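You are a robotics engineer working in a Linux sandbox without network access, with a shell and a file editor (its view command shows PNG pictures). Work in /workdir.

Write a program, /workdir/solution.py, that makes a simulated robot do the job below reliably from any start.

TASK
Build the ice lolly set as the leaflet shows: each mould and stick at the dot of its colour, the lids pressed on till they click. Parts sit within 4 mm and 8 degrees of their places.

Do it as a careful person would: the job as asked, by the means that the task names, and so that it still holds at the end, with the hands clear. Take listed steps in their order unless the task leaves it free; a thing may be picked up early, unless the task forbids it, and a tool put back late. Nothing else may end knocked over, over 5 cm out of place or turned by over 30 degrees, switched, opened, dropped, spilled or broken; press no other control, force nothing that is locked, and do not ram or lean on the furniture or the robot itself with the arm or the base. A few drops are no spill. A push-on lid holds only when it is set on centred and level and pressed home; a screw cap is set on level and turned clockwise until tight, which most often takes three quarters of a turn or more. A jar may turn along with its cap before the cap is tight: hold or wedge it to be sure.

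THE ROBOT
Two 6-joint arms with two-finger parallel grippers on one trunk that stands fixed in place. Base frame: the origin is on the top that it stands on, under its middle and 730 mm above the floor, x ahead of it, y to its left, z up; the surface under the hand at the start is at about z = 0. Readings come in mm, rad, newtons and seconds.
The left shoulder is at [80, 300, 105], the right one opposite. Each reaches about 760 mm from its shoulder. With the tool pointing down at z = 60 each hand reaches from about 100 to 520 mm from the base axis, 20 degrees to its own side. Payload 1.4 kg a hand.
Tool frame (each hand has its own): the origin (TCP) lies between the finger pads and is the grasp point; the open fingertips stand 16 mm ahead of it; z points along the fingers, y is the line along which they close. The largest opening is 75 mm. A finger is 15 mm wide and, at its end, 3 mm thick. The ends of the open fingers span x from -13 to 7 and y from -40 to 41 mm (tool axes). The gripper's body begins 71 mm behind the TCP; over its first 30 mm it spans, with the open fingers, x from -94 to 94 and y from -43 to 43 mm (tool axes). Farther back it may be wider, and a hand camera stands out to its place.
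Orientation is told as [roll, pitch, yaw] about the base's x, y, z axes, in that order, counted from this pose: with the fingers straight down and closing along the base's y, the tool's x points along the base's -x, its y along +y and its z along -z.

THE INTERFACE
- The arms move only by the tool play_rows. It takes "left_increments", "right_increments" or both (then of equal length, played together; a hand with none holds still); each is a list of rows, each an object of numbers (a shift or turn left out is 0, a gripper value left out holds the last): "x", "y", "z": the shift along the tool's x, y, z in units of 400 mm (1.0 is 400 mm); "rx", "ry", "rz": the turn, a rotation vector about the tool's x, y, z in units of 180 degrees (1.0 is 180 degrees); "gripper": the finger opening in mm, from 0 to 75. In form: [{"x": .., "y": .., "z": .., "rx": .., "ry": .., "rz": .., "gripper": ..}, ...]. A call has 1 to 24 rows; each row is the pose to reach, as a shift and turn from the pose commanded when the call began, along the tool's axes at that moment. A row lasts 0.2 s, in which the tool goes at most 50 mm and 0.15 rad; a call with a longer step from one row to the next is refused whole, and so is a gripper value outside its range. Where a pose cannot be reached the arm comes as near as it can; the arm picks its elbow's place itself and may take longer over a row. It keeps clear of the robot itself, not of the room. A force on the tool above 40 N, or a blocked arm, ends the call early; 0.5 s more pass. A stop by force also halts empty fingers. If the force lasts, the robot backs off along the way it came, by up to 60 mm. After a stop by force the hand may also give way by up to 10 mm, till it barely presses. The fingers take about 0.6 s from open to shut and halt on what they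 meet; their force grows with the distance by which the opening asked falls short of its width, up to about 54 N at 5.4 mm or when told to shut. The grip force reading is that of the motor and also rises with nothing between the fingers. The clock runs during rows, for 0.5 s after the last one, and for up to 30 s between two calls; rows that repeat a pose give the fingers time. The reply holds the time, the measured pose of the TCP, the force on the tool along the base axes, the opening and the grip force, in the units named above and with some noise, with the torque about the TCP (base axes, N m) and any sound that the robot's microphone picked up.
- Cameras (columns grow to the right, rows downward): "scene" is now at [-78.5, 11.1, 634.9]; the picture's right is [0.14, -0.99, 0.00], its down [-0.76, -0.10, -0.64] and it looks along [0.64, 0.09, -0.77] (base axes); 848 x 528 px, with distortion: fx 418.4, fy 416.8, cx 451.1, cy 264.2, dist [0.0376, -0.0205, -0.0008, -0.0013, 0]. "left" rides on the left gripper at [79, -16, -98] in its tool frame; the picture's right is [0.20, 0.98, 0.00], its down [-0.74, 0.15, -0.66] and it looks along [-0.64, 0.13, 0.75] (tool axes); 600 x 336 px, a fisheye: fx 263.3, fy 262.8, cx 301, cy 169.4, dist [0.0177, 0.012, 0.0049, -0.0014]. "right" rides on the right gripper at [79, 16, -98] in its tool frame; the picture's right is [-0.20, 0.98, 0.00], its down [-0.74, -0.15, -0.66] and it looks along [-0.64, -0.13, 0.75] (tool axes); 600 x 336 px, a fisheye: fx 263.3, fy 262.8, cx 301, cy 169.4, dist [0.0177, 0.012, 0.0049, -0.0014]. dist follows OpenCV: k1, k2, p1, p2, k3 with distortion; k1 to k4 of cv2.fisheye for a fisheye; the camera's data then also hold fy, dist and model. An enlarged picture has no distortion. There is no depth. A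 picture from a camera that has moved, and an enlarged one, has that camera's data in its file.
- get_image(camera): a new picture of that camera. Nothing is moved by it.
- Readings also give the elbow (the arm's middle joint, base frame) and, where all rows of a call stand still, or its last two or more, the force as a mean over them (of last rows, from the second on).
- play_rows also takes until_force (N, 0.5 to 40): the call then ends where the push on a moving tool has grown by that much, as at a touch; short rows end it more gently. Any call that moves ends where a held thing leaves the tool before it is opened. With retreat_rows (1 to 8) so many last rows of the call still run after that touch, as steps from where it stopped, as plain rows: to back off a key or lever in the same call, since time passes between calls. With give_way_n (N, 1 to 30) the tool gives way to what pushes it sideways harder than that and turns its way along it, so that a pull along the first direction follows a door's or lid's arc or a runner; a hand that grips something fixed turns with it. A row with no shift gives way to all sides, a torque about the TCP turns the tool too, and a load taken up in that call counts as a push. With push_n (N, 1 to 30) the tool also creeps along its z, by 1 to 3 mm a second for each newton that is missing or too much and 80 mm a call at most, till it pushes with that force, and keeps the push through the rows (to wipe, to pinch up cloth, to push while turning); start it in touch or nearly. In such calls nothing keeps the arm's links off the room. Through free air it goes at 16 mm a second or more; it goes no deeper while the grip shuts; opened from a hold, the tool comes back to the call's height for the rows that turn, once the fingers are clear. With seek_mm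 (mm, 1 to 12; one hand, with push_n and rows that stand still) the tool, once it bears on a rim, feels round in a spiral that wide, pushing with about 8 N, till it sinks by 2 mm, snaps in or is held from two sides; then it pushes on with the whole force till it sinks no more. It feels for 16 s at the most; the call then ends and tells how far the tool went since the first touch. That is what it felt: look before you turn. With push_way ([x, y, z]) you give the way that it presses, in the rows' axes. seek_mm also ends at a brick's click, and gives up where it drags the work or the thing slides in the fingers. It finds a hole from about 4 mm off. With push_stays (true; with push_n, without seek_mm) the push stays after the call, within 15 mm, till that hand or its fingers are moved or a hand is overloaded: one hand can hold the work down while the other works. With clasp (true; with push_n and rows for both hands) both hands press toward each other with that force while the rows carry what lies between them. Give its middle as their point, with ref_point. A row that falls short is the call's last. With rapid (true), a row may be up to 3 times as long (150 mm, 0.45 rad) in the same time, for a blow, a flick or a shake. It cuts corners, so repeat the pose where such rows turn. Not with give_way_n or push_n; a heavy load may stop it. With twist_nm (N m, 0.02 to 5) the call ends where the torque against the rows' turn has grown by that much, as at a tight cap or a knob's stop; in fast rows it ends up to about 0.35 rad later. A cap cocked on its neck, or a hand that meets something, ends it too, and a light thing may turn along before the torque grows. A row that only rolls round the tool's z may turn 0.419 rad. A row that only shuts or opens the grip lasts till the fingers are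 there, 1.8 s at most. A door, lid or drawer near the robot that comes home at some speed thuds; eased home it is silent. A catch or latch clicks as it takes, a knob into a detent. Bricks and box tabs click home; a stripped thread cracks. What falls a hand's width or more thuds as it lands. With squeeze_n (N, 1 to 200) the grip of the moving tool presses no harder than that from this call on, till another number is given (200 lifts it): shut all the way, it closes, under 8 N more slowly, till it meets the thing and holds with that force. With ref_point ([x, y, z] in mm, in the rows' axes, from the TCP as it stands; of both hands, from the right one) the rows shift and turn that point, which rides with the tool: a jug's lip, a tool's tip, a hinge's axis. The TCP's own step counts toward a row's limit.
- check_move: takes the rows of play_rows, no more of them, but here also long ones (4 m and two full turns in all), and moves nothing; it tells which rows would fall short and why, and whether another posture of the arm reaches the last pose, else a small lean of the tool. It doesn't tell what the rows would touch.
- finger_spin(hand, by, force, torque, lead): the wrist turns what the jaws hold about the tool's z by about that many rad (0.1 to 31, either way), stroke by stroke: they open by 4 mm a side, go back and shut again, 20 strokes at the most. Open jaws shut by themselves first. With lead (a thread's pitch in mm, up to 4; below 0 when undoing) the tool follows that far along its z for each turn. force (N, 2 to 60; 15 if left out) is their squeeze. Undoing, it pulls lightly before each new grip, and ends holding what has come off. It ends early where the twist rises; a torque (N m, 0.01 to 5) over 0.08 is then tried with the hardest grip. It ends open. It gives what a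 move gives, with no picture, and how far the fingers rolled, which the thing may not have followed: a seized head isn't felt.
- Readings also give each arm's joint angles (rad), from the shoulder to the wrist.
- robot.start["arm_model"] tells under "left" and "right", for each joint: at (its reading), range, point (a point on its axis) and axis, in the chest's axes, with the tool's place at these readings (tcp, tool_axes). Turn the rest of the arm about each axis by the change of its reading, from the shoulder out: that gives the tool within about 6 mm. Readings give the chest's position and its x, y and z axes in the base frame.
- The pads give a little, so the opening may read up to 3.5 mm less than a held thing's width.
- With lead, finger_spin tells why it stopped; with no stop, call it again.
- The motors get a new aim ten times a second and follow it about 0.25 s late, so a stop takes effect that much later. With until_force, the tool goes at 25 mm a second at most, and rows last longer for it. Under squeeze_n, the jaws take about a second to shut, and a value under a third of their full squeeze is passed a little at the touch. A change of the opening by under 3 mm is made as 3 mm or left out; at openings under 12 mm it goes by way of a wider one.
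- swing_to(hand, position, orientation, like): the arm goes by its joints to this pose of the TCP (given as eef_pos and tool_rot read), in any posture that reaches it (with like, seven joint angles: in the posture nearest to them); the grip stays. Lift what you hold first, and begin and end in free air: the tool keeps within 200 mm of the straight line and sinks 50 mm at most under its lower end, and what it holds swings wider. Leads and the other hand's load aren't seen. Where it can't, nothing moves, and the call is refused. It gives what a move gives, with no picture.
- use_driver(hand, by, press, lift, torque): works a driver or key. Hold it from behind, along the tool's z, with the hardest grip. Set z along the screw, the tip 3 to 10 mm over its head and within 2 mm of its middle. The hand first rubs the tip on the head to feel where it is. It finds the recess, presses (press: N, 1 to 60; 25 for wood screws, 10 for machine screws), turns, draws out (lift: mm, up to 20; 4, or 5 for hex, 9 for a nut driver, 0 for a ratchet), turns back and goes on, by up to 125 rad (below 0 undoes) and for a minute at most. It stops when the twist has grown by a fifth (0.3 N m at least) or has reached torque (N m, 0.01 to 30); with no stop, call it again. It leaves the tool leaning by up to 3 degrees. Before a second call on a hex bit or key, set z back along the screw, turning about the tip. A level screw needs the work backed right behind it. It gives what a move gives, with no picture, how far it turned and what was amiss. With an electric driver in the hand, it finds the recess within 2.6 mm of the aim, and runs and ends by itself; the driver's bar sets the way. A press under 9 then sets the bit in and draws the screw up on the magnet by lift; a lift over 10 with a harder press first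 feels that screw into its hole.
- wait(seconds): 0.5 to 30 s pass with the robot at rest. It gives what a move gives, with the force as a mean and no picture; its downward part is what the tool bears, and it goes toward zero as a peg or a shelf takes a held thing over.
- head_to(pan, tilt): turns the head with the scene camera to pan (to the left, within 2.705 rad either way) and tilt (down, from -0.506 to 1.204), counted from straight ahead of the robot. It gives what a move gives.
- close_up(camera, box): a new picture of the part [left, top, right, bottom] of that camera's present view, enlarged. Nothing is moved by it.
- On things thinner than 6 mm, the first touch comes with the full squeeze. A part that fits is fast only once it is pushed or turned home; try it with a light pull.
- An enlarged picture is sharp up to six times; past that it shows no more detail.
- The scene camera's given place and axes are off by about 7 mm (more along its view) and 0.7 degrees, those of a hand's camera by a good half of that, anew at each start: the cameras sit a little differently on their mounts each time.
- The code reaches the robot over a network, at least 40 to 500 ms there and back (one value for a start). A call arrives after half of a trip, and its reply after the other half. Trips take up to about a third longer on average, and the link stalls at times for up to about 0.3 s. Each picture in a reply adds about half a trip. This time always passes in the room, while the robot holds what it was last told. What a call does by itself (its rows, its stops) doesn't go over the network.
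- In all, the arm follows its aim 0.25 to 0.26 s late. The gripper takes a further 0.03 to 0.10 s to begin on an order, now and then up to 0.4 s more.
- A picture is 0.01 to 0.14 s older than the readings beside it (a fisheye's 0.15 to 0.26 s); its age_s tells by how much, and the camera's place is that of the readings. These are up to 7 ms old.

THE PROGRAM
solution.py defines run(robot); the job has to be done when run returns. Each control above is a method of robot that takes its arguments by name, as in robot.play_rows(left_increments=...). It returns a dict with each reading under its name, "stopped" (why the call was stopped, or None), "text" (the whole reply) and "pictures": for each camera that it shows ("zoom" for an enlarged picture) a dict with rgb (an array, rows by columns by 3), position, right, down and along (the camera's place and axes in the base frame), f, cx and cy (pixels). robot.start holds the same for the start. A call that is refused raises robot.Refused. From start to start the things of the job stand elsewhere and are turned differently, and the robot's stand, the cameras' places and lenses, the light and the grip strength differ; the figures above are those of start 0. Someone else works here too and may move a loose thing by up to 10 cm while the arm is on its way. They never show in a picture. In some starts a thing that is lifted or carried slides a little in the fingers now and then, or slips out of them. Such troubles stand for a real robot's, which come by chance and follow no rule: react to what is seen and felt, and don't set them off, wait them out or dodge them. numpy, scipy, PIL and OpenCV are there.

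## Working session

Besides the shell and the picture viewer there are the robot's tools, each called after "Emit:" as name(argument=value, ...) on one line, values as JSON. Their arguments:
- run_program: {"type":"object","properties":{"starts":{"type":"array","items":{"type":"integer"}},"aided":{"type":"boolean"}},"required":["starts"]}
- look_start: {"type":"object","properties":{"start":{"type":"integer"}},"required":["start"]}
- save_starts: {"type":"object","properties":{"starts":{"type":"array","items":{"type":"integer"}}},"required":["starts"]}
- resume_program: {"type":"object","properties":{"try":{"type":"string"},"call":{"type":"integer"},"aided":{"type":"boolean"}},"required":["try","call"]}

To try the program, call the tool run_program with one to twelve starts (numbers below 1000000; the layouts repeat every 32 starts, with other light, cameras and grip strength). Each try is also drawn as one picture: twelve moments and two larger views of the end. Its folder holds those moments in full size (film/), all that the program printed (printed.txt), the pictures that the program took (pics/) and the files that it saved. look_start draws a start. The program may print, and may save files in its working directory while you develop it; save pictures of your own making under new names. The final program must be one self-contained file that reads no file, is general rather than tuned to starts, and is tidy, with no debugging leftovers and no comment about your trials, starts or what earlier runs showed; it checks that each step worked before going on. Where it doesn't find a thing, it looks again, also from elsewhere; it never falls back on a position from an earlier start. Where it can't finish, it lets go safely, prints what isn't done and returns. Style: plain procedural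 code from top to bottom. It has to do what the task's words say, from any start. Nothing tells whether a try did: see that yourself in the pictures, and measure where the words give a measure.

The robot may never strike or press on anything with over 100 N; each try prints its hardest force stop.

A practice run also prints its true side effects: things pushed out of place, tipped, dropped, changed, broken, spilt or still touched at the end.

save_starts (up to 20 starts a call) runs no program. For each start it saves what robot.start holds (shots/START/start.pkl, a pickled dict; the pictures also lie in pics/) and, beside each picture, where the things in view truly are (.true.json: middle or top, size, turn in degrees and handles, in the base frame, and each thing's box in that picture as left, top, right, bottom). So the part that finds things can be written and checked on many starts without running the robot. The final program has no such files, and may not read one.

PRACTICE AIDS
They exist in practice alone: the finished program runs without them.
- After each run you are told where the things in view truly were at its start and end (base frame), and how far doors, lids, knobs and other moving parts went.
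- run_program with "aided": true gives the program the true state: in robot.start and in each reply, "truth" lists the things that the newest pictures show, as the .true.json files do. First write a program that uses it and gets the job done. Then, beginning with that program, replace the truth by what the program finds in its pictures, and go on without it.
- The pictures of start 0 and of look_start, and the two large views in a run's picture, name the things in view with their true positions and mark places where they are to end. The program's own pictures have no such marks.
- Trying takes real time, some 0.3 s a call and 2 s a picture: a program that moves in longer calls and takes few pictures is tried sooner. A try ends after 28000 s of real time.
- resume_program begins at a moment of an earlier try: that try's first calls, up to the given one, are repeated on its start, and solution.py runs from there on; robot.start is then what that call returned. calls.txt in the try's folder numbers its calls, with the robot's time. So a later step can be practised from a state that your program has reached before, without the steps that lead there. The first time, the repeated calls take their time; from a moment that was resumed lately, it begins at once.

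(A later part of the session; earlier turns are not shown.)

```bash
cd /workdir; cat src/p4*.py
```

```text
# ---------------------------------------------------------------- pictures

# For each colour: the middle and half width of its hues, and its least and greatest saturation.
COLOURS = {"red": (4, 12, 0.58, 2), "orange": (28.5, 8.5, 0.68, 2), "yellow": (47, 9.5, 0.62, 2),
           "green": (97, 30, 0.42, 2), "purple": (275, 27, 0.33, 2), "blue": (215, 14, 0.38, 2),
           "pink": (337, 22, 0.22, 0.7)}
LOLLIES = ["purple", "yellow", "red", "orange", "green"]


def likeness(image, colour, pale=False):
    """For each pixel, from 0 to 1, how much it is of this colour; with pale, also where gloss washes it out."""
    hue, saturation, value = np.moveaxis(cv2.cvtColor(image, cv2.COLOR_RGB2HSV), -1, 0)
    if colour == "grey" or colour == "white" and pale:
        return np.clip((0.38 - saturation) / 0.15, 0, 1) * np.clip(value / 0.15 - 1, 0, 1)
    if colour == "white":
        return np.clip((0.28 - saturation) / 0.18, 0, 1) * np.clip(value - 0.05, 0, 1)
    middle, width, least, most = COLOURS[colour]
    off = np.abs((hue - middle + 180) % 360 - 180)
    rich = saturation / (least + 0.15) if pale else (saturation - least) / 0.1 + 0.5
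    return (np.clip((width - off) / (6 if pale else 3) + 0.5 + 0.3 * pale, 0, 1) * np.clip(rich, 0, 1)
            * np.clip((most - saturation) / 0.1 + 0.5, 0, 1) * np.clip((value - 0.03) / 0.05, 0, 1))


def project(view, points):
    """The pixels of points that are given in the camera's axes."""
    lens, k = view.lens, view.lens.get("dist")
    if lens.get("model") == "fisheye":
        out = np.hypot(points[..., 0], points[..., 1]) + 1e-9
        angle = np.minimum(np.arctan2(out, points[..., 2]), 1.8)
        scale = angle * np.polyval(np.r_[k[::-1], 1], angle ** 2) / out
        x, y = points[..., 0] * scale, points[..., 1] * scale
    else:
        depth = np.maximum(points[..., 2], 1.0)
        x, y = points[..., 0] / depth, points[..., 1] / depth
        if k is not None:
            r2 = np.minimum(x * x + y * y, 2.5)
            scale = 1 + k[0] * r2 + k[1] * r2 ** 2 + k[4] * r2 ** 3
            x, y = (x * scale + 2 * k[2] * x * y + k[3] * (r2 + 2 * x * x),
                    y * scale + 2 * k[3] * x * y + k[2] * (r2 + 2 * y * y))
    return np.stack([lens["f"] * x + lens["cx"], lens.get("fy", lens["f"]) * y + lens["cy"]], -1)


def pixels(view, points):
    return project(view, carry(inv(view.T), points))


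def in_picture(view, uv, border=4):
    rows, columns = view.image.shape[:2]
    return (uv >= border).all(-1) & (uv[..., 0] < columns - border) & (uv[..., 1] < rows - border)


def colours_at(view, uv):
    uv = uv.astype(np.float32)
    return cv2.remap(view.image, uv[..., 0], uv[..., 1], cv2.INTER_LINEAR, borderMode=cv2.BORDER_REPLICATE)


def sight_line(view, uv):
    """The direction in which the camera sees a pixel, or each of many."""
    flat = np.zeros(np.shape(uv))
    for _ in range(8):
        angle = norm(flat, axis=-1, keepdims=True) * (view.lens.get("model") == "fisheye")
        ray = np.concatenate([flat * np.sinc(angle / np.pi), np.cos(angle)], -1)
        flat = flat + (uv - project(view, ray)) / view.lens["f"]
    return unit(ray) @ view.T[:3, :3].T


def at_height(view, uv, z):
    ray = sight_line(view, uv)
    return view.T[:3, 3] + ray * (z - view.T[2, 3]) / np.minimum(ray[..., 2:], -0.05)


def pixels_per_mm(view, point):
    return view.lens["f"] / norm(point - view.T[:3, 3])


def new_view(job, camera, picture):
    """A picture with its colour cast taken out, and where its camera truly was."""
    image = cv2.GaussianBlur(picture["rgb"].astype(np.float32), (0, 0), 0.8)
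    if camera not in job.white:
        darkest = image.min(2)
        job.white[camera] = image[darkest > np.percentile(darkest, 97)].mean(0)
    view = Record(camera=camera, lens={k: v for k, v in picture.items() if k != "rgb"}, image=image / job.white[camera])
    if camera == "scene":
        view.T = job.scene_T = camera_pose(picture) @ job.scene_mount
    else:
        arm = job.arms[camera]
        note_tool(arm, camera_pose(picture) @ inv(arm.told_mount))
        view.T = arm.T @ arm.mount
    view.robot = [part for arm in job.arms.values() for part in parts_now(arm)[:3 if arm.hand == camera else 6]]
    job.lenses.setdefault(camera, view)
    return view


def wide_view(job, camera):
    return new_view(job, camera, job.robot.get_image(camera=camera)["pictures"][camera])


def close_view(job, camera, points, border=6):
    """An enlarged picture of the part of the camera's view that holds these points."""
    whole = job.lenses[camera]
    T = job.scene_T if camera == "scene" else job.arms[camera].T @ job.arms[camera].mount
    uv = project(whole, carry(inv(T), points))
    size = np.array(whole.image.shape[1::-1])
    low, high = np.clip(uv.min(0) - border, 0, size), np.clip(uv.max(0) + border, 0, size)
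    half = np.maximum((high - low) / 2, size / 11 if camera == "scene" else 36)
    middle = np.clip((low + high) / 2, half, size - half)
    box = [int(round(v)) for v in (*(middle - half), *(middle + half))]
    return new_view(job, camera, job.robot.close_up(camera=camera, box=box)["pictures"]["zoom"])


# ---------------------------------------------------------------- fitting shapes to pictures

def behind(view, points, things, slack=0.3):
    """Which points (in the camera's axes) lie behind one of the things."""
    out = np.zeros(len(points), bool)
    far = norm(points, axis=1)
    rays = (points / far[:, None]).astype(np.float32)
    to_camera = inv(view.T)
    for item in things:
        M = to_camera @ item.T
        middle = carry(M, item.shape.middle)
        along = rays @ middle
        near = np.flatnonzero(~out & (middle @ middle - along ** 2 < item.shape.radius ** 2)
                              & (far > along - item.shape.radius))
        if len(near):
            a, b, c = np.moveaxis(carry(M, item.shape.faces), 1, 0)
            planes = np.array([np.cross(a, b), np.cross(b, c), np.cross(c, a)])
            volume = (planes[0] * c).sum(1)
            facing = volume < -1e-6
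            sides = rays[near] @ planes[:, facing].transpose(0, 2, 1).astype(np.float32)
            inside = (sides <= 0).all(0) & (sides.sum(0) * (far[near, None] - slack) < volume[facing])
            out[near] = inside.any(1)
    return out


def edge_points(view, item, scene, spacing):
    """Points along the edges of the item that this view shows, with their normals in the picture.

    At a border (1) the item's colour ends along the normal, or begins (-1).
    """
    M = inv(view.T) @ item.T
    edges = item.shape.edges
    start, end = carry(M, edges[:, 0]), carry(M, edges[:, 1])
    left, right = edges[:, 2] @ M[:3, :3].T, edges[:, 3] @ M[:3, :3].T
    left_seen, right_seen = (left * start).sum(1) < 0, (right * start).sum(1) < 0
    convex = (np.cross(left, right) * (end - start)).sum(1) > -1e-6
    outline = (left_seen != right_seen) & convex
    crease = left_seen & right_seen & ((left * right).sum(1) < 0.8)
    shown = np.where(left_seen[:, None], left, right)
    upper = shown @ view.T[2, :3] > 0.3
    if item.kind == "lid":     # the far edge of a side seen at a glance is easily taken for its near one
        outline &= upper | ((shown * unit(start)).sum(1) < -0.28)
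    length = np.minimum(norm(project(view, end) - project(view, start), axis=1), 1500)
    count = np.where((outline | crease) & (start[:, 2] > 15) & (end[:, 2] > 15), length / spacing + 0.6, 0).astype(int)
    k = np.repeat(np.arange(len(edges)), count)
    share = (np.arange(len(k)) - np.repeat(np.cumsum(count) - count, count) + 0.5) / count[k]
    points = start[k] + (end - start)[k] * share[:, None]
    keep = in_picture(view, project(view, points)) & (carry(inv(M), points)[:, 2] > item.sunk)
    points, k = points[keep], k[keep]
    keep = ~behind(view, points + 0.05 * (left + right)[k], [item] + [s for s in scene if s is not item] + view.robot)
    points, k = points[keep], k[keep]
    uv = project(view, points)
    way = unit(end - start)[k] * np.where(left_seen[k], 1, -1)[:, None]
    along = unit(project(view, points + 0.01 * way) - uv)
    normal = np.stack([-along[:, 1], along[:, 0]], 1)
    slope = np.stack([((project(view, points + 0.01 * axis) - uv) * normal).sum(1) for axis in (X, Y, Z)], 1) / 0.01
    beyond = 20 * (points + 2.5 * slope / (slope ** 2).sum(1, keepdims=True))
    alike = behind(view, beyond, [item] + [s for s in scene if s.colour == item.colour == "blue" and s is not item])
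    outline, lighter = outline[k] & ~alike, np.where(crease[k], (right - left)[k] @ view.T[2, :3], 0)
    border = outline * 1.0
    if item.colour == "white":     # only its upper faces look white
        border = border * upper[k] - np.sign(lighter) * (np.abs(lighter) > 0.7) * convex[k]
    return Record(points=carry(view.T, points), uv=uv, along=along, normal=normal, slope=slope @ view.T[:3, :3].T,
                  outline=outline, lighter=lighter, border=border)


def seek_edges(view, found, colour, reach, rough):
    """For each edge point: how far along its normal the picture shows that edge, and how surely."""
    steps = np.arange(-int(2.5 * reach) - 6, int(2.5 * reach) + 7)
    across = found.uv[:, None] + steps[:, None] * found.normal[:, None]
    line = sum(colours_at(view, across + side * found.along[:, None]) for side in (-1.5, 0, 1.5)) / 3
    white = colour == "white"
    own = likeness(line, colour, pale=not (white and rough))
    inner, outer = (own[:, :-6] + own[:, 1:-5]) / 2, (own[:, 6:] + own[:, 5:-1]) / 2
    ending = (inner - outer) * found.border[:, None]
    if rough:
        change = np.maximum(ending, 0) + 0.3 * (own[:, 2:-4] - own[:, 4:-2]) * found.border[:, None]
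        sure = np.clip(2.5 * ending - 0.3, 0, 1)
    else:
        step = line[:, 4:-2] - line[:, 2:-4]
        change = norm(step, axis=2)
        wrong_way = step.sum(2) * found.lighter[:, None] * (np.abs(found.lighter[:, None]) > 0.25) < 0
        within = np.minimum(inner, outer) * np.where(wrong_way, 0.3 if white else 0.2, 0.7)
        bounding = inner * (1 - 0.45 * outer) if white else np.clip(0.28 + 1.5 * (inner - outer), 0, 1)
        fitting = np.where(found.outline[:, None], bounding, within)
        sure = fitting * np.clip(change / (norm(line[:, 3:-3], axis=2) + 0.15) / 0.07 - 0.25, 0, 1)
    before, here, after = change[:, :-2], change[:, 1:-1], change[:, 2:]
    place = steps[4:-4] + np.clip(0.5 * (before - after) / np.minimum(before - 2 * here + after, -1e-9), -1, 1)
    sure = sure[:, 1:-1] * ((here > before) & (here >= after))
    best = (sure * np.sqrt(np.abs(here)) * np.exp(-0.5 * (place / reach) ** 2)).argmax(1)
    rows = np.arange(len(best))
    return place[rows, best], sure[rows, best]


def freedom(members, frame, doubt):
    """Things and views that may move as one, along the axes of frame, by about doubt."""
    return Record(members=members, frame=frame.copy(), doubt=np.array(doubt, float), moved=np.zeros(6))


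def fit(views, targets, freedoms, scene, reaches=(3, 2, 1.2, 0.7, 0.4, 0.3), rough=()):
    """Moves the freedoms' members till the targets' edges lie on those of the views.

    Each round looks as far as its reach (mm); the rough rounds come first and go by colour alone.
    Each target gets the length of its outline in view (seen), the share of it that was found (match),
    and the length of all its edges found less that of the outline missed (support).
    """
    # Besides, the outlines in each view may all lie a little too far in or out.
    weight = np.concatenate([f.doubt for f in freedoms] + [np.full(len(views), 0.4)]) ** -2
    for number, reach in enumerate(tuple(rough) + tuple(reaches)):
        rows, tally = [(np.zeros((0, len(weight))),) + (np.zeros(0),) * 5], []
        for view in views:
            for item in targets:
                scale = pixels_per_mm(view, middle_of(item))
                spacing = np.clip(scale * item.shape.radius / 16, 3, 9) * (1.5 if number < len(rough) else 1)
                found = edge_points(view, item, scene, spacing)
                if len(found.uv) < 4:
                    continue
                window = np.clip(reach * scale, 1.0, 60)
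                miss, sure = seek_edges(view, found, item.colour, window, number < len(rough))
                slopes = []
                for f in freedoms:
                    sign = any(m is item for m in f.members) - any(m is view for m in f.members)
                    lever = np.cross(found.points - f.frame[:3, 3], found.slope)
                    slopes += [sign * found.slope @ f.frame[:3, :3], sign * lever @ f.frame[:3, :3]]
                slopes += [found.border[:, None] * (other is view) for other in views]
                noise = (0.4 ** 2 + (0.08 * scale) ** 2 + (0.4 * window) ** 2) * 20 / spacing
                rows.append((np.hstack(slopes), miss, sure, *np.outer([noise, window, 0.8 + 0.3 * scale], miss * 0 + 1)))
                tally.append((item, found.outline | (found.border != 0), spacing / scale))
        slopes, miss, sure, noise, window, tolerance = (np.concatenate(column) for column in zip(*rows))
        moved, step = np.concatenate([f.moved for f in freedoms] + [np.zeros(len(views))]), np.zeros(len(weight))
        for _ in range(5):
            trust = sure / noise / (1 + ((miss - slopes @ step) / window) ** 2) ** 2
            knowledge = slopes.T @ (slopes * trust[:, None])
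            step = np.linalg.solve(knowledge + np.diag(weight), slopes.T @ (trust * miss) - weight * moved)
        for k, f in enumerate(freedoms):
            f.moved = f.moved + step[6 * k:6 * k + 6]
            motion = nudge(f.frame, step[6 * k:6 * k + 6])
            f.frame = motion @ f.frame
            for member in f.members:
                member.T = motion @ member.T
    hit, first = (np.abs(miss - slopes @ step) < tolerance) * np.clip(5 * sure - 0.75, 0, 1), 0
    for item in targets:
        item.match = item.seen = item.support = 0.0
    for item, outline, length in tally:
        own, first = hit[first:first + len(outline)], first + len(outline)
        item.match += length * (outline * own).sum()
        item.seen += length * outline.sum()
        item.support += length * (own.sum() - (outline * (1 - own)).sum())
    for item in targets:
        item.match /= max(item.seen, 10)
```

```bash
cd /workdir; cat src/p5*.py
```

```text
# ---------------------------------------------------------------- finding things

WANTED = ({"blue": ["deck", "frame", "frame"]} | {colour: ["mould", "stick"] for colour in LOLLIES}
          | {"pink": ["filler"], "white": ["lid"] * 5})


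def loose_parts(job):
    return [item for item in job.parts if item.seat is None]


def forget(job, item):
    job.parts = [other for other in job.parts if other is not item]


def everything(job):
    return job.fixtures + [job.base] + job.parts


def outlines(view, item):
    """The convex pieces of the item's silhouette."""
    lumps = [carry(inv(view.T) @ item.T, lump) for lump in item.shape.lumps]
    return [cv2.convexHull(project(view, lump).astype(np.float32))[:, 0] for lump in lumps if lump[:, 2].min() > 10]


def painted(pieces, size, scale=1.0, corner=0):
    canvas = np.zeros(size, np.uint8)
    for piece in pieces:
        cv2.fillConvexPoly(canvas, np.int32(16 * np.clip((piece + 0.5) * scale - 0.5 - corner, -9999, 9999)), 1, shift=4)
    return canvas


def covered(view, things, size, scale=1.0):
    return painted([piece for item in things for piece in outlines(view, item)], size, scale)


def evidence(view, colour, known, place, grain=1.6):
    """A map with pixels of about grain mm: 1 where the colour shows and no known thing explains it,
    -1 where it does not show, 0 where something may hide it. Also the map's scale."""
    scale = min(1.0, 1 / (grain * pixels_per_mm(view, place)))
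    image = cv2.resize(view.image, None, fx=scale, fy=scale, interpolation=cv2.INTER_AREA)
    own = likeness(image, colour)
    if colour == "white":
        window = np.ones((int(45 * scale * pixels_per_mm(view, place)) | 1,) * 2)
        own = np.clip((own - np.maximum(cv2.morphologyEx(own, cv2.MORPH_OPEN, window), 0.4)) / 0.25, 0, 1)
    hidden = covered(view, [item for item in known if item.colour] + view.robot, own.shape, scale)
    alike = [item for item in known if item.colour == colour] + view.robot * (colour == "white")
    explained = cv2.dilate(covered(view, alike, own.shape, scale), np.ones((3, 3)))
    other = np.max([likeness(image, name) for name in COLOURS if name != colour], 0)
    against = (1 - own) * (1 - np.maximum(0.9 * hidden, 0.6 * other))
    return ((own - against) * (1 - explained)).astype(np.float32), scale


def blobs(view, mask, height, least, most=np.inf):
    """The mask's patches of a fitting area (mm2), the largest first: each as its middle and corners at this height."""
    _, _, stats, middles = cv2.connectedComponentsWithStats(mask.astype(np.uint8))
    found = []
    for (left, top, width, rows, area), middle in zip(stats[1:], middles[1:]):
        if area >= 4:
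            points = at_height(view, np.vstack([middle, (left, top) + np.mgrid[:2, :2].reshape(2, 4).T * (width, rows)]), height)
            found.append((area / pixels_per_mm(view, points[0]) ** 2, points))
    return [points for area, points in sorted(found, key=lambda pair: -pair[0]) if least < area < most]


def dots_in(view):
    """The colours and places of small patches that have white all round them."""
    spots = [(colour, points[0]) for colour in LOLLIES
             for points in blobs(view, likeness(view.image, colour, pale=True) > 0.42, PLATE, 8, 260)]
    return [(colour, place) for colour, place in spots
            if likeness(colours_at(view, pixels(view, circle(PLATE, 19, place))[None]), "white", pale=True).mean() > 0.75]


def row_of_dots(view):
    """The colours and places of five dots in an even row, or None."""
    spots = dots_in(view)
    places = np.array([place for _, place in spots]).reshape(-1, 3)
    rows = []
    for first, last in zip(*np.nonzero(np.abs(norm(places[:, None] - places, axis=2) - 160) < 35)):
        gaps = norm(np.linspace(places[first], places[last], 5)[:, None] - places, axis=2)
        colours = [spots[k][0] for k in gaps.argmin(1)]
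        if len(set(colours)) == 5 and gaps.min(1).max() < 5:
            rows.append((gaps.min(1).max(), colours, places[gaps.argmin(1)]))
    return min(rows, key=lambda row: row[0])[1:] if rows else None


def base_under(places):
    """The pose of the base whose dots, from the first seat to the last, lie at these places."""
    T = pose(places.mean(0), Z * heading(places[-1] - places[0]))
    return T @ pose((-np.mean(SEATS), -DOT_ROW, -PLATE))


def dots_on(base, colours):
    return [thing("dot", colour, base.T @ pose((x, DOT_ROW, PLATE + 0.1))) for colour, x in zip(colours, SEATS)]


def base_by_dots(job, view):
    """The pose of the base by three or more of its dots, or None."""
    spots = [(job.dots.index(colour), place) for colour, place in dots_in(view)]
    trials = []
    for a, first in spots:
        for b, last in spots:
            if b - a >= 2 and abs(norm(last - first) / (SEATS[b] - SEATS[a]) - 1) < 0.25:
                row = first + np.outer(np.arange(5) - a, last - first) / (b - a)
                found = {k for k, place in spots if norm(row[k] - place) < 4}
                distance, angle = gap_between(base_under(row), job.base.T)
                if len(found) >= 3 and distance < 150 and angle < 1:
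                    trials.append((len(found) - distance / 100, base_under(row)))
    return max(trials, key=lambda trial: trial[0])[1] if trials else None


def find_base(job):
    """Finds the base and the order of its dots; as it lies level on the table, it puts the scene camera right."""
    wide = wide_view(job, "scene")
    found = row_of_dots(wide)
    if found is None:
        return False
    view = close_view(job, "scene", carry(base_under(found[1]), square(0, 345, 170, (-20, DOT_ROW))))
    told, trials = view.T, []
    for way in (1, -1):
        base, view.T = thing("base", "white", base_under(found[1][::way])), told
        marks = dots_on(base, found[0][::way])
        fit([view], [base] + marks, [freedom([base] + marks, base.T, spread(20, 0.01, 0.002, 3)),
                                     freedom([view], told, spread(5, 6, 0.5, 0.5))], [], (3, 2, 1.5, 1, 0.7, 0.4, 0.3))
        trials.append((base.support, found[0][::way], base, view.T))
    _, job.dots, job.base, job.scene_T = max(trials, key=lambda trial: trial[0])
    job.scene_mount = job.scene_mount @ inv(told) @ job.scene_T
    return job.base.match > 0.4


def find_room(job, view):
    """The walls and the leaflet, from the line along which the table's wood ends."""
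    hue, saturation, _ = np.moveaxis(cv2.cvtColor(view.image, cv2.COLOR_RGB2HSV), -1, 0)
    wood = ((np.abs(hue - 25) < 22) & (saturation > 0.24)).astype(np.uint8)
    wood = cv2.morphologyEx(wood, cv2.MORPH_OPEN, np.ones((9, 5)))
    columns = np.flatnonzero(wood.any(0))
    rows = wood.argmax(0)[columns]
    free = covered(view, view.robot, wood.shape)[rows, columns] == 0
    feet = at_height(view, np.c_[columns, rows - 0.5][free], 0)
    feet = rest = feet[norm(feet, axis=1) < 1100]
    ways = spin(Z, np.arange(-120, 120, 0.25) * DEG)[:, :3, 0]
    while len(rest) > 40:
        votes = np.array([np.bincount((np.clip(rest @ way, 0, 1200) / 3).astype(int), minlength=401) for way in ways])
        votes = (votes[:, 1:] + votes[:, :-1])[:, 100:]
        k, step = np.unravel_index(votes.argmax(), votes.shape)
        if votes.max() < 30:
            break
        beyond = rest @ ways[k] - 3 * (step + 101)
        line, rest = rest[np.abs(beyond) <= 3.01], rest[np.abs(beyond) > 12]
        T = pose(line.mean(0), Z * heading(ways[k]))
        if (carry(inv(T), feet)[:, 0] > 60).sum() < 25:
            job.room.append(thing("wall", T=T))
        else:
            middle = np.percentile(carry(inv(T), line)[:, 1], (3, 97)).mean()
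            leaflet = thing("leaflet", "white", T @ pose(Y * middle, Y * 30 * DEG))
            fit([view], [leaflet], [freedom([leaflet], T, (2, 30, 1, 0.003, 0.1, 0.01))], [], (4, 2), (25, 15, 8))
            if leaflet.match > 0.3:
                job.fixtures.append(leaflet)


def bring_down(view, item, level):
    """Slides the item along the camera's line of sight till it stands at this level."""
    ray = unit(middle_of(item) - view.T[:3, 3])
    item.T = pose(ray * (level - corners_of(item)[:, 2].min()) / min(ray[2], -0.3)) @ item.T


def level_under(job, item):
    """The height of the table, or of the tray, under the item."""
    for tray in job.fixtures:
        off = carry(inv(tray.T), middle_of(item)) - tray.shape.middle
        if tray.kind.endswith("tray") and (np.abs(off) < tray.shape.half)[:2].all():
            return tray.T[2, 3] if tray.kind.startswith(item.kind) else TRAY
    return 0


def lean_of(item):
    """The turn that would bring the item to the nearest of the ways in which it can rest."""
    ups = np.array([(rest @ same)[2, :3] for rest in KINDS[item.kind].rests for same in KINDS[item.kind].same])
    return np.cross(item.T[:3, :3] @ ups[(ups @ item.T[2, :3]).argmax()], Z)


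def levelled(item):
    return nudge(pose(middle_of(item)), np.r_[0, 0, 0, lean_of(item)]) @ item.T


def put_at_rest(job, item):
    """A loose part that very nearly rests in one of its usual ways is taken to do so exactly."""
    if norm(lean_of(item)) < 7 * DEG and abs(corners_of(item)[:, 2].min() - level_under(job, item)) < 5:
        item.T = levelled(item)
        item.T = raised(item.T, level_under(job, item) - corners_of(item)[:, 2].min())


def put_on_its_level(job, view, item):
    """Sets an item that lies low on a tray if the line of sight meets one, else on the table."""
    if corners_of(item)[:, 2].min() < 34:
        bring_down(view, item, TRAY)
        bring_down(view, item, level_under(job, item))
        put_at_rest(job, item)


def in_holder(item):
    return item.kind == "stick" and item.T[2, 2] > 0.95 and item.T[2, 3] < 3 * TRAY


def stick_trays(job):
    return [item for item in job.fixtures if item.kind == "stick tray"]


def find_stick_tray(job):
    """Finds this tray by its grey holders, which the sticks lead to, and squares the sticks to it; says whether it could."""
    sticks = sorted(filter(in_holder, loose_parts(job)), key=lambda stick: stick.T[0, 3])
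    before = stick_trays(job)
    starts, scene = [tray.T for tray in before], [item for item in everything(job) if item.kind != "stick tray"]
    if sticks:
        first, last = middle_of(sticks[0]), middle_of(sticks[-1])
        along = last - first if len(sticks) > 1 else sticks[0].T[:3, 0] * sticks[0].T[0, 0]
        starts += list(pose((*first[:2], TRAY), Z * heading(along)) @ slide(X, HOLDER_PITCH * np.arange(len(sticks) - 3, 3)))
    if not starts:
        return False
    trials = [thing("stick tray", "grey", T) for T in starts]
    view = close_view(job, "scene", np.vstack([corners_of(tray) for tray in trials]))
    for tray in trials:
        fit([view], [tray], [freedom([tray], tray.T, spread(8, 0.01, 0.002, 4))], scene, (4, 3, 2, 1.2, 0.7, 0.4), (8, 5))
    tray = max(trials, key=lambda tray: tray.support - gap_between(tray.T, starts[0])[0])
    if plain_to_see(tray) or not before:
        job.fixtures = [item for item in job.fixtures if item.kind != "stick tray"] + [tray]
        for stick in sticks:
            stick.T = tray.T @ slide(X, HOLDER_PITCH * round(carry(inv(tray.T), middle_of(stick))[0] / HOLDER_PITCH))
    return plain_to_see(tray)


def find_trays(job, view):
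    """Puts the trays where the things on them show them to be, and these things on their level."""
    for item in job.parts:
        if in_holder(item):
            bring_down(view, item, TRAY)
        if item.kind == "deck":
            bring_down(view, item, RAILS)
            yaw = (heading(item.T[:3, 0]) + np.pi / 2) % np.pi - np.pi / 2
            job.fixtures.append(thing("deck tray", T=pose((*middle_of(item)[:2], RAILS), Z * yaw)))
    find_stick_tray(job)
    for item in job.parts:
        put_on_its_level(job, view, item)


def resting(kind, colour, rest, yaw, place):
    """A thing that rests this way on a level face, its middle above this place."""
    item = thing(kind, colour, spin(Z, yaw) @ rest)
    item.T = pose(place - (*middle_of(item)[:2], corners_of(item)[:, 2].min())) @ item.T
    item.sunk = KINDS[kind].sunk if rest[2, 2] > 0.999 else -1
    return item


def guesses(view, colour, kinds, known, place, floor, leans):
    """Things of these kinds that might rest or lean near the place, each where its silhouette explains most."""
    weights, scale = evidence(view, colour, known, place)
    weights = np.pad(weights, 30)
    found = []
    for kind in kinds:
        for rest in [lean @ rest for lean in leans for rest in KINDS[kind].rests]:
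            trials = []
            for yaw in np.linspace(0, 2 * np.pi, 96 if kind == "deck" else 24, endpoint=False):
                item = resting(kind, colour, rest, yaw, Z * floor)
                height = middle_of(item)[2]
                item.T = pose(at_height(view, pixels(view, place), height) - Z * height) @ item.T
                pieces = outlines(view, item)
                if not pieces:
                    continue
                corner = np.floor(np.vstack(pieces).min(0) * scale) - 1
                size = np.int32(np.vstack(pieces).max(0) * scale - corner)[::-1] + 2
                if (size > weights.shape).any():
                    continue
                scores = cv2.matchTemplate(weights, np.float32(painted(pieces, size, scale, corner)), cv2.TM_CCORR)
                _, score, _, best = cv2.minMaxLoc(scores)
                moved = pixels(view, middle_of(item)) + (best - corner - 30) / scale
                item.T = pose(at_height(view, moved, height) - middle_of(item)) @ item.T
                trials.append((score, item))
            trials.sort(key=lambda trial: -trial[0])
            for score, item in trials:
                if not any(alike_poses(kind, item.T, other.T, 12, 22 * DEG) for _, other in found if other.kind == kind):
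                    found.append((score, item))
    found.sort(key=lambda trial: -trial[0])
    return [item for score, item in found[:8] if score > max(0.7 * found[0][0], 25)]


def alike_poses(kind, A, B, distance, angle):
    """Whether a thing of this kind would look much the same at both poses."""
    middle, same = SHAPES[kind].middle, np.array(KINDS[kind].same)
    cosine = (np.einsum("ab,kab->k", (inv(B) @ A)[:3, :3], same[:, :3, :3]).max() - 1) / 2
    return norm(carry(A, middle) - carry(B, middle)) < distance and cosine > np.cos(angle)


def nearest_pose(item, T):
    """Of the poses in which the item looks as at T, the one that is least turned from its own."""
    return min(T @ KINDS[item.kind].same, key=lambda other: gap_between(other, item.T)[1])


def play_of(item, shift, rise, tilt, yaw):
    return freedom([item], pose(middle_of(item)), spread(shift, rise, tilt, yaw))


def colour_share(view, item, scene):
    """How much of the item's body shows its colour, where the view shows enough of it to tell."""
    points = carry(inv(view.T), balls_of(item)[item.shape.balls[:, 2] > item.sunk, :3])
    uv = project(view, points)
    uv = uv[in_picture(view, uv) & ~behind(view, points, [other for other in scene + view.robot if other is not item])]
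    return likeness(colours_at(view, uv[None]), item.colour, pale=True).mean() if len(uv) > len(points) / 2 else 0.9


def check_side(views, item, scene):
    """A lid looks much the same from both sides: turns it over where that fits clearly better."""
    if item.kind == "lid":
        other = thing("lid", "white", item.T @ pose(Z * 21, X * np.pi))
        fit(views, [other], [play_of(other, 2, 2, 4, 4)], [s for s in scene if s is not item], (2, 1.2, 0.7, 0.4, 0.3))
        if other.support > 1.1 * abs(item.support):
            item.T, item.match, item.seen, item.support = other.T, other.match, other.seen, other.support


def surely_seen(item):
    return item.match > 0.83 or item.support > 6 * item.shape.radius


def identify(job, view, colour, kinds, place, surely=False):
    """The thing of one of these kinds that the view shows near the place, or None. Most likely it rests level."""
    known, found = everything(job), []
    leans = [spin(axis, angle * DEG) for axis in (X, Y) for angle in (-16, 16)]
    for floor, ways, tilt in [(5, [UPRIGHT], 3), (5, leans, 15), (60, [UPRIGHT], 20)][:1 if surely else 3]:
        trials = guesses(view, colour, kinds, known, place, floor, ways)
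        for item in trials:
            fit([view], [item], [play_of(item, 15, 8 + tilt, tilt, 12)], known, (2, 1.2, 0.7, 0.4), (8, 5, 3))
        for best in sorted(trials, key=lambda item: -item.support)[:2]:
            level = thing(best.kind, colour, levelled(best))
            level.sunk = best.sunk
            fit([view], [level], [play_of(level, 6, 6, 1, 5)], known, (3, 2, 1.2, 0.7, 0.4))
            found += [item for item in (best, level) if (surely_seen(item) if surely else item.match > 0.65)
                      and item.seen > 1.8 * item.shape.radius and corners_of(item)[:, 2].min() > -20]
        if not trials or any(surely_seen(item) or tilt > 10 for item in found):
            break
    return max(found, default=None, key=lambda item: item.support * colour_share(view, item, known) ** 4
               * (1.25 if norm(lean_of(item)) < 5 * DEG else 1))


def missing(job, colour):
    kinds = list(WANTED[colour])
    for item in job.parts:
        if item.colour == colour:
            kinds.remove(item.kind)
    return kinds


def forget_the_gone(job):
    """Forgets each loose part whose colour no longer shows where it lay."""
    view = wide_view(job, "scene")
    for item in loose_parts(job):
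        if colour_share(view, item, everything(job)) < 0.3:
            forget(job, item)


def on_table(job, place):
    """Whether the place is within the arms' reach and this side of the walls and the leaflet."""
    solid = [item for item in job.room + job.fixtures if item.kind in ("wall", "leaflet")]
    return norm(np.abs(place[:2]) - (60, 300)) < 750 and clearance(np.r_[place, 0][None], solid) > -25


def survey(job, camera):
    """Looks for the parts that are not yet known: first for the plain ones, as these hide others."""
    wide, zooms = wide_view(job, camera), []
    middle = at_height(wide, np.array(wide.image.shape[1::-1]) / 2, 0)
    for surely, colour in product((True, False, False), WANTED):
        tried = []
        while missing(job, colour):
            weights, _ = evidence(wide, colour, everything(job), middle, grain=0.01)
            patches = [points for points in blobs(wide, weights > 0.3, 25, 90, 30000) if on_table(job, points[0])
                       and all(norm(points[0] - place) > 10 for place in tried)]
            if not patches or len(tried) > 5:
                break
            place = patches[0][0]
            around = patches[0][1:] + 22 * unit(patches[0][1:] - place)
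            view = next((zoom for zoom in zooms if in_picture(zoom, pixels(zoom, around)).all()), None)
            if view is None:
                view = close_view(job, camera, around)
                zooms.append(view)
            item = identify(job, view, colour, sorted(set(missing(job, colour))), place, surely)
            if item is None:
                tried.append(place)
            else:
                check_side([view], item, everything(job))
                put_on_its_level(job, view, item)
                job.parts.append(item)
```

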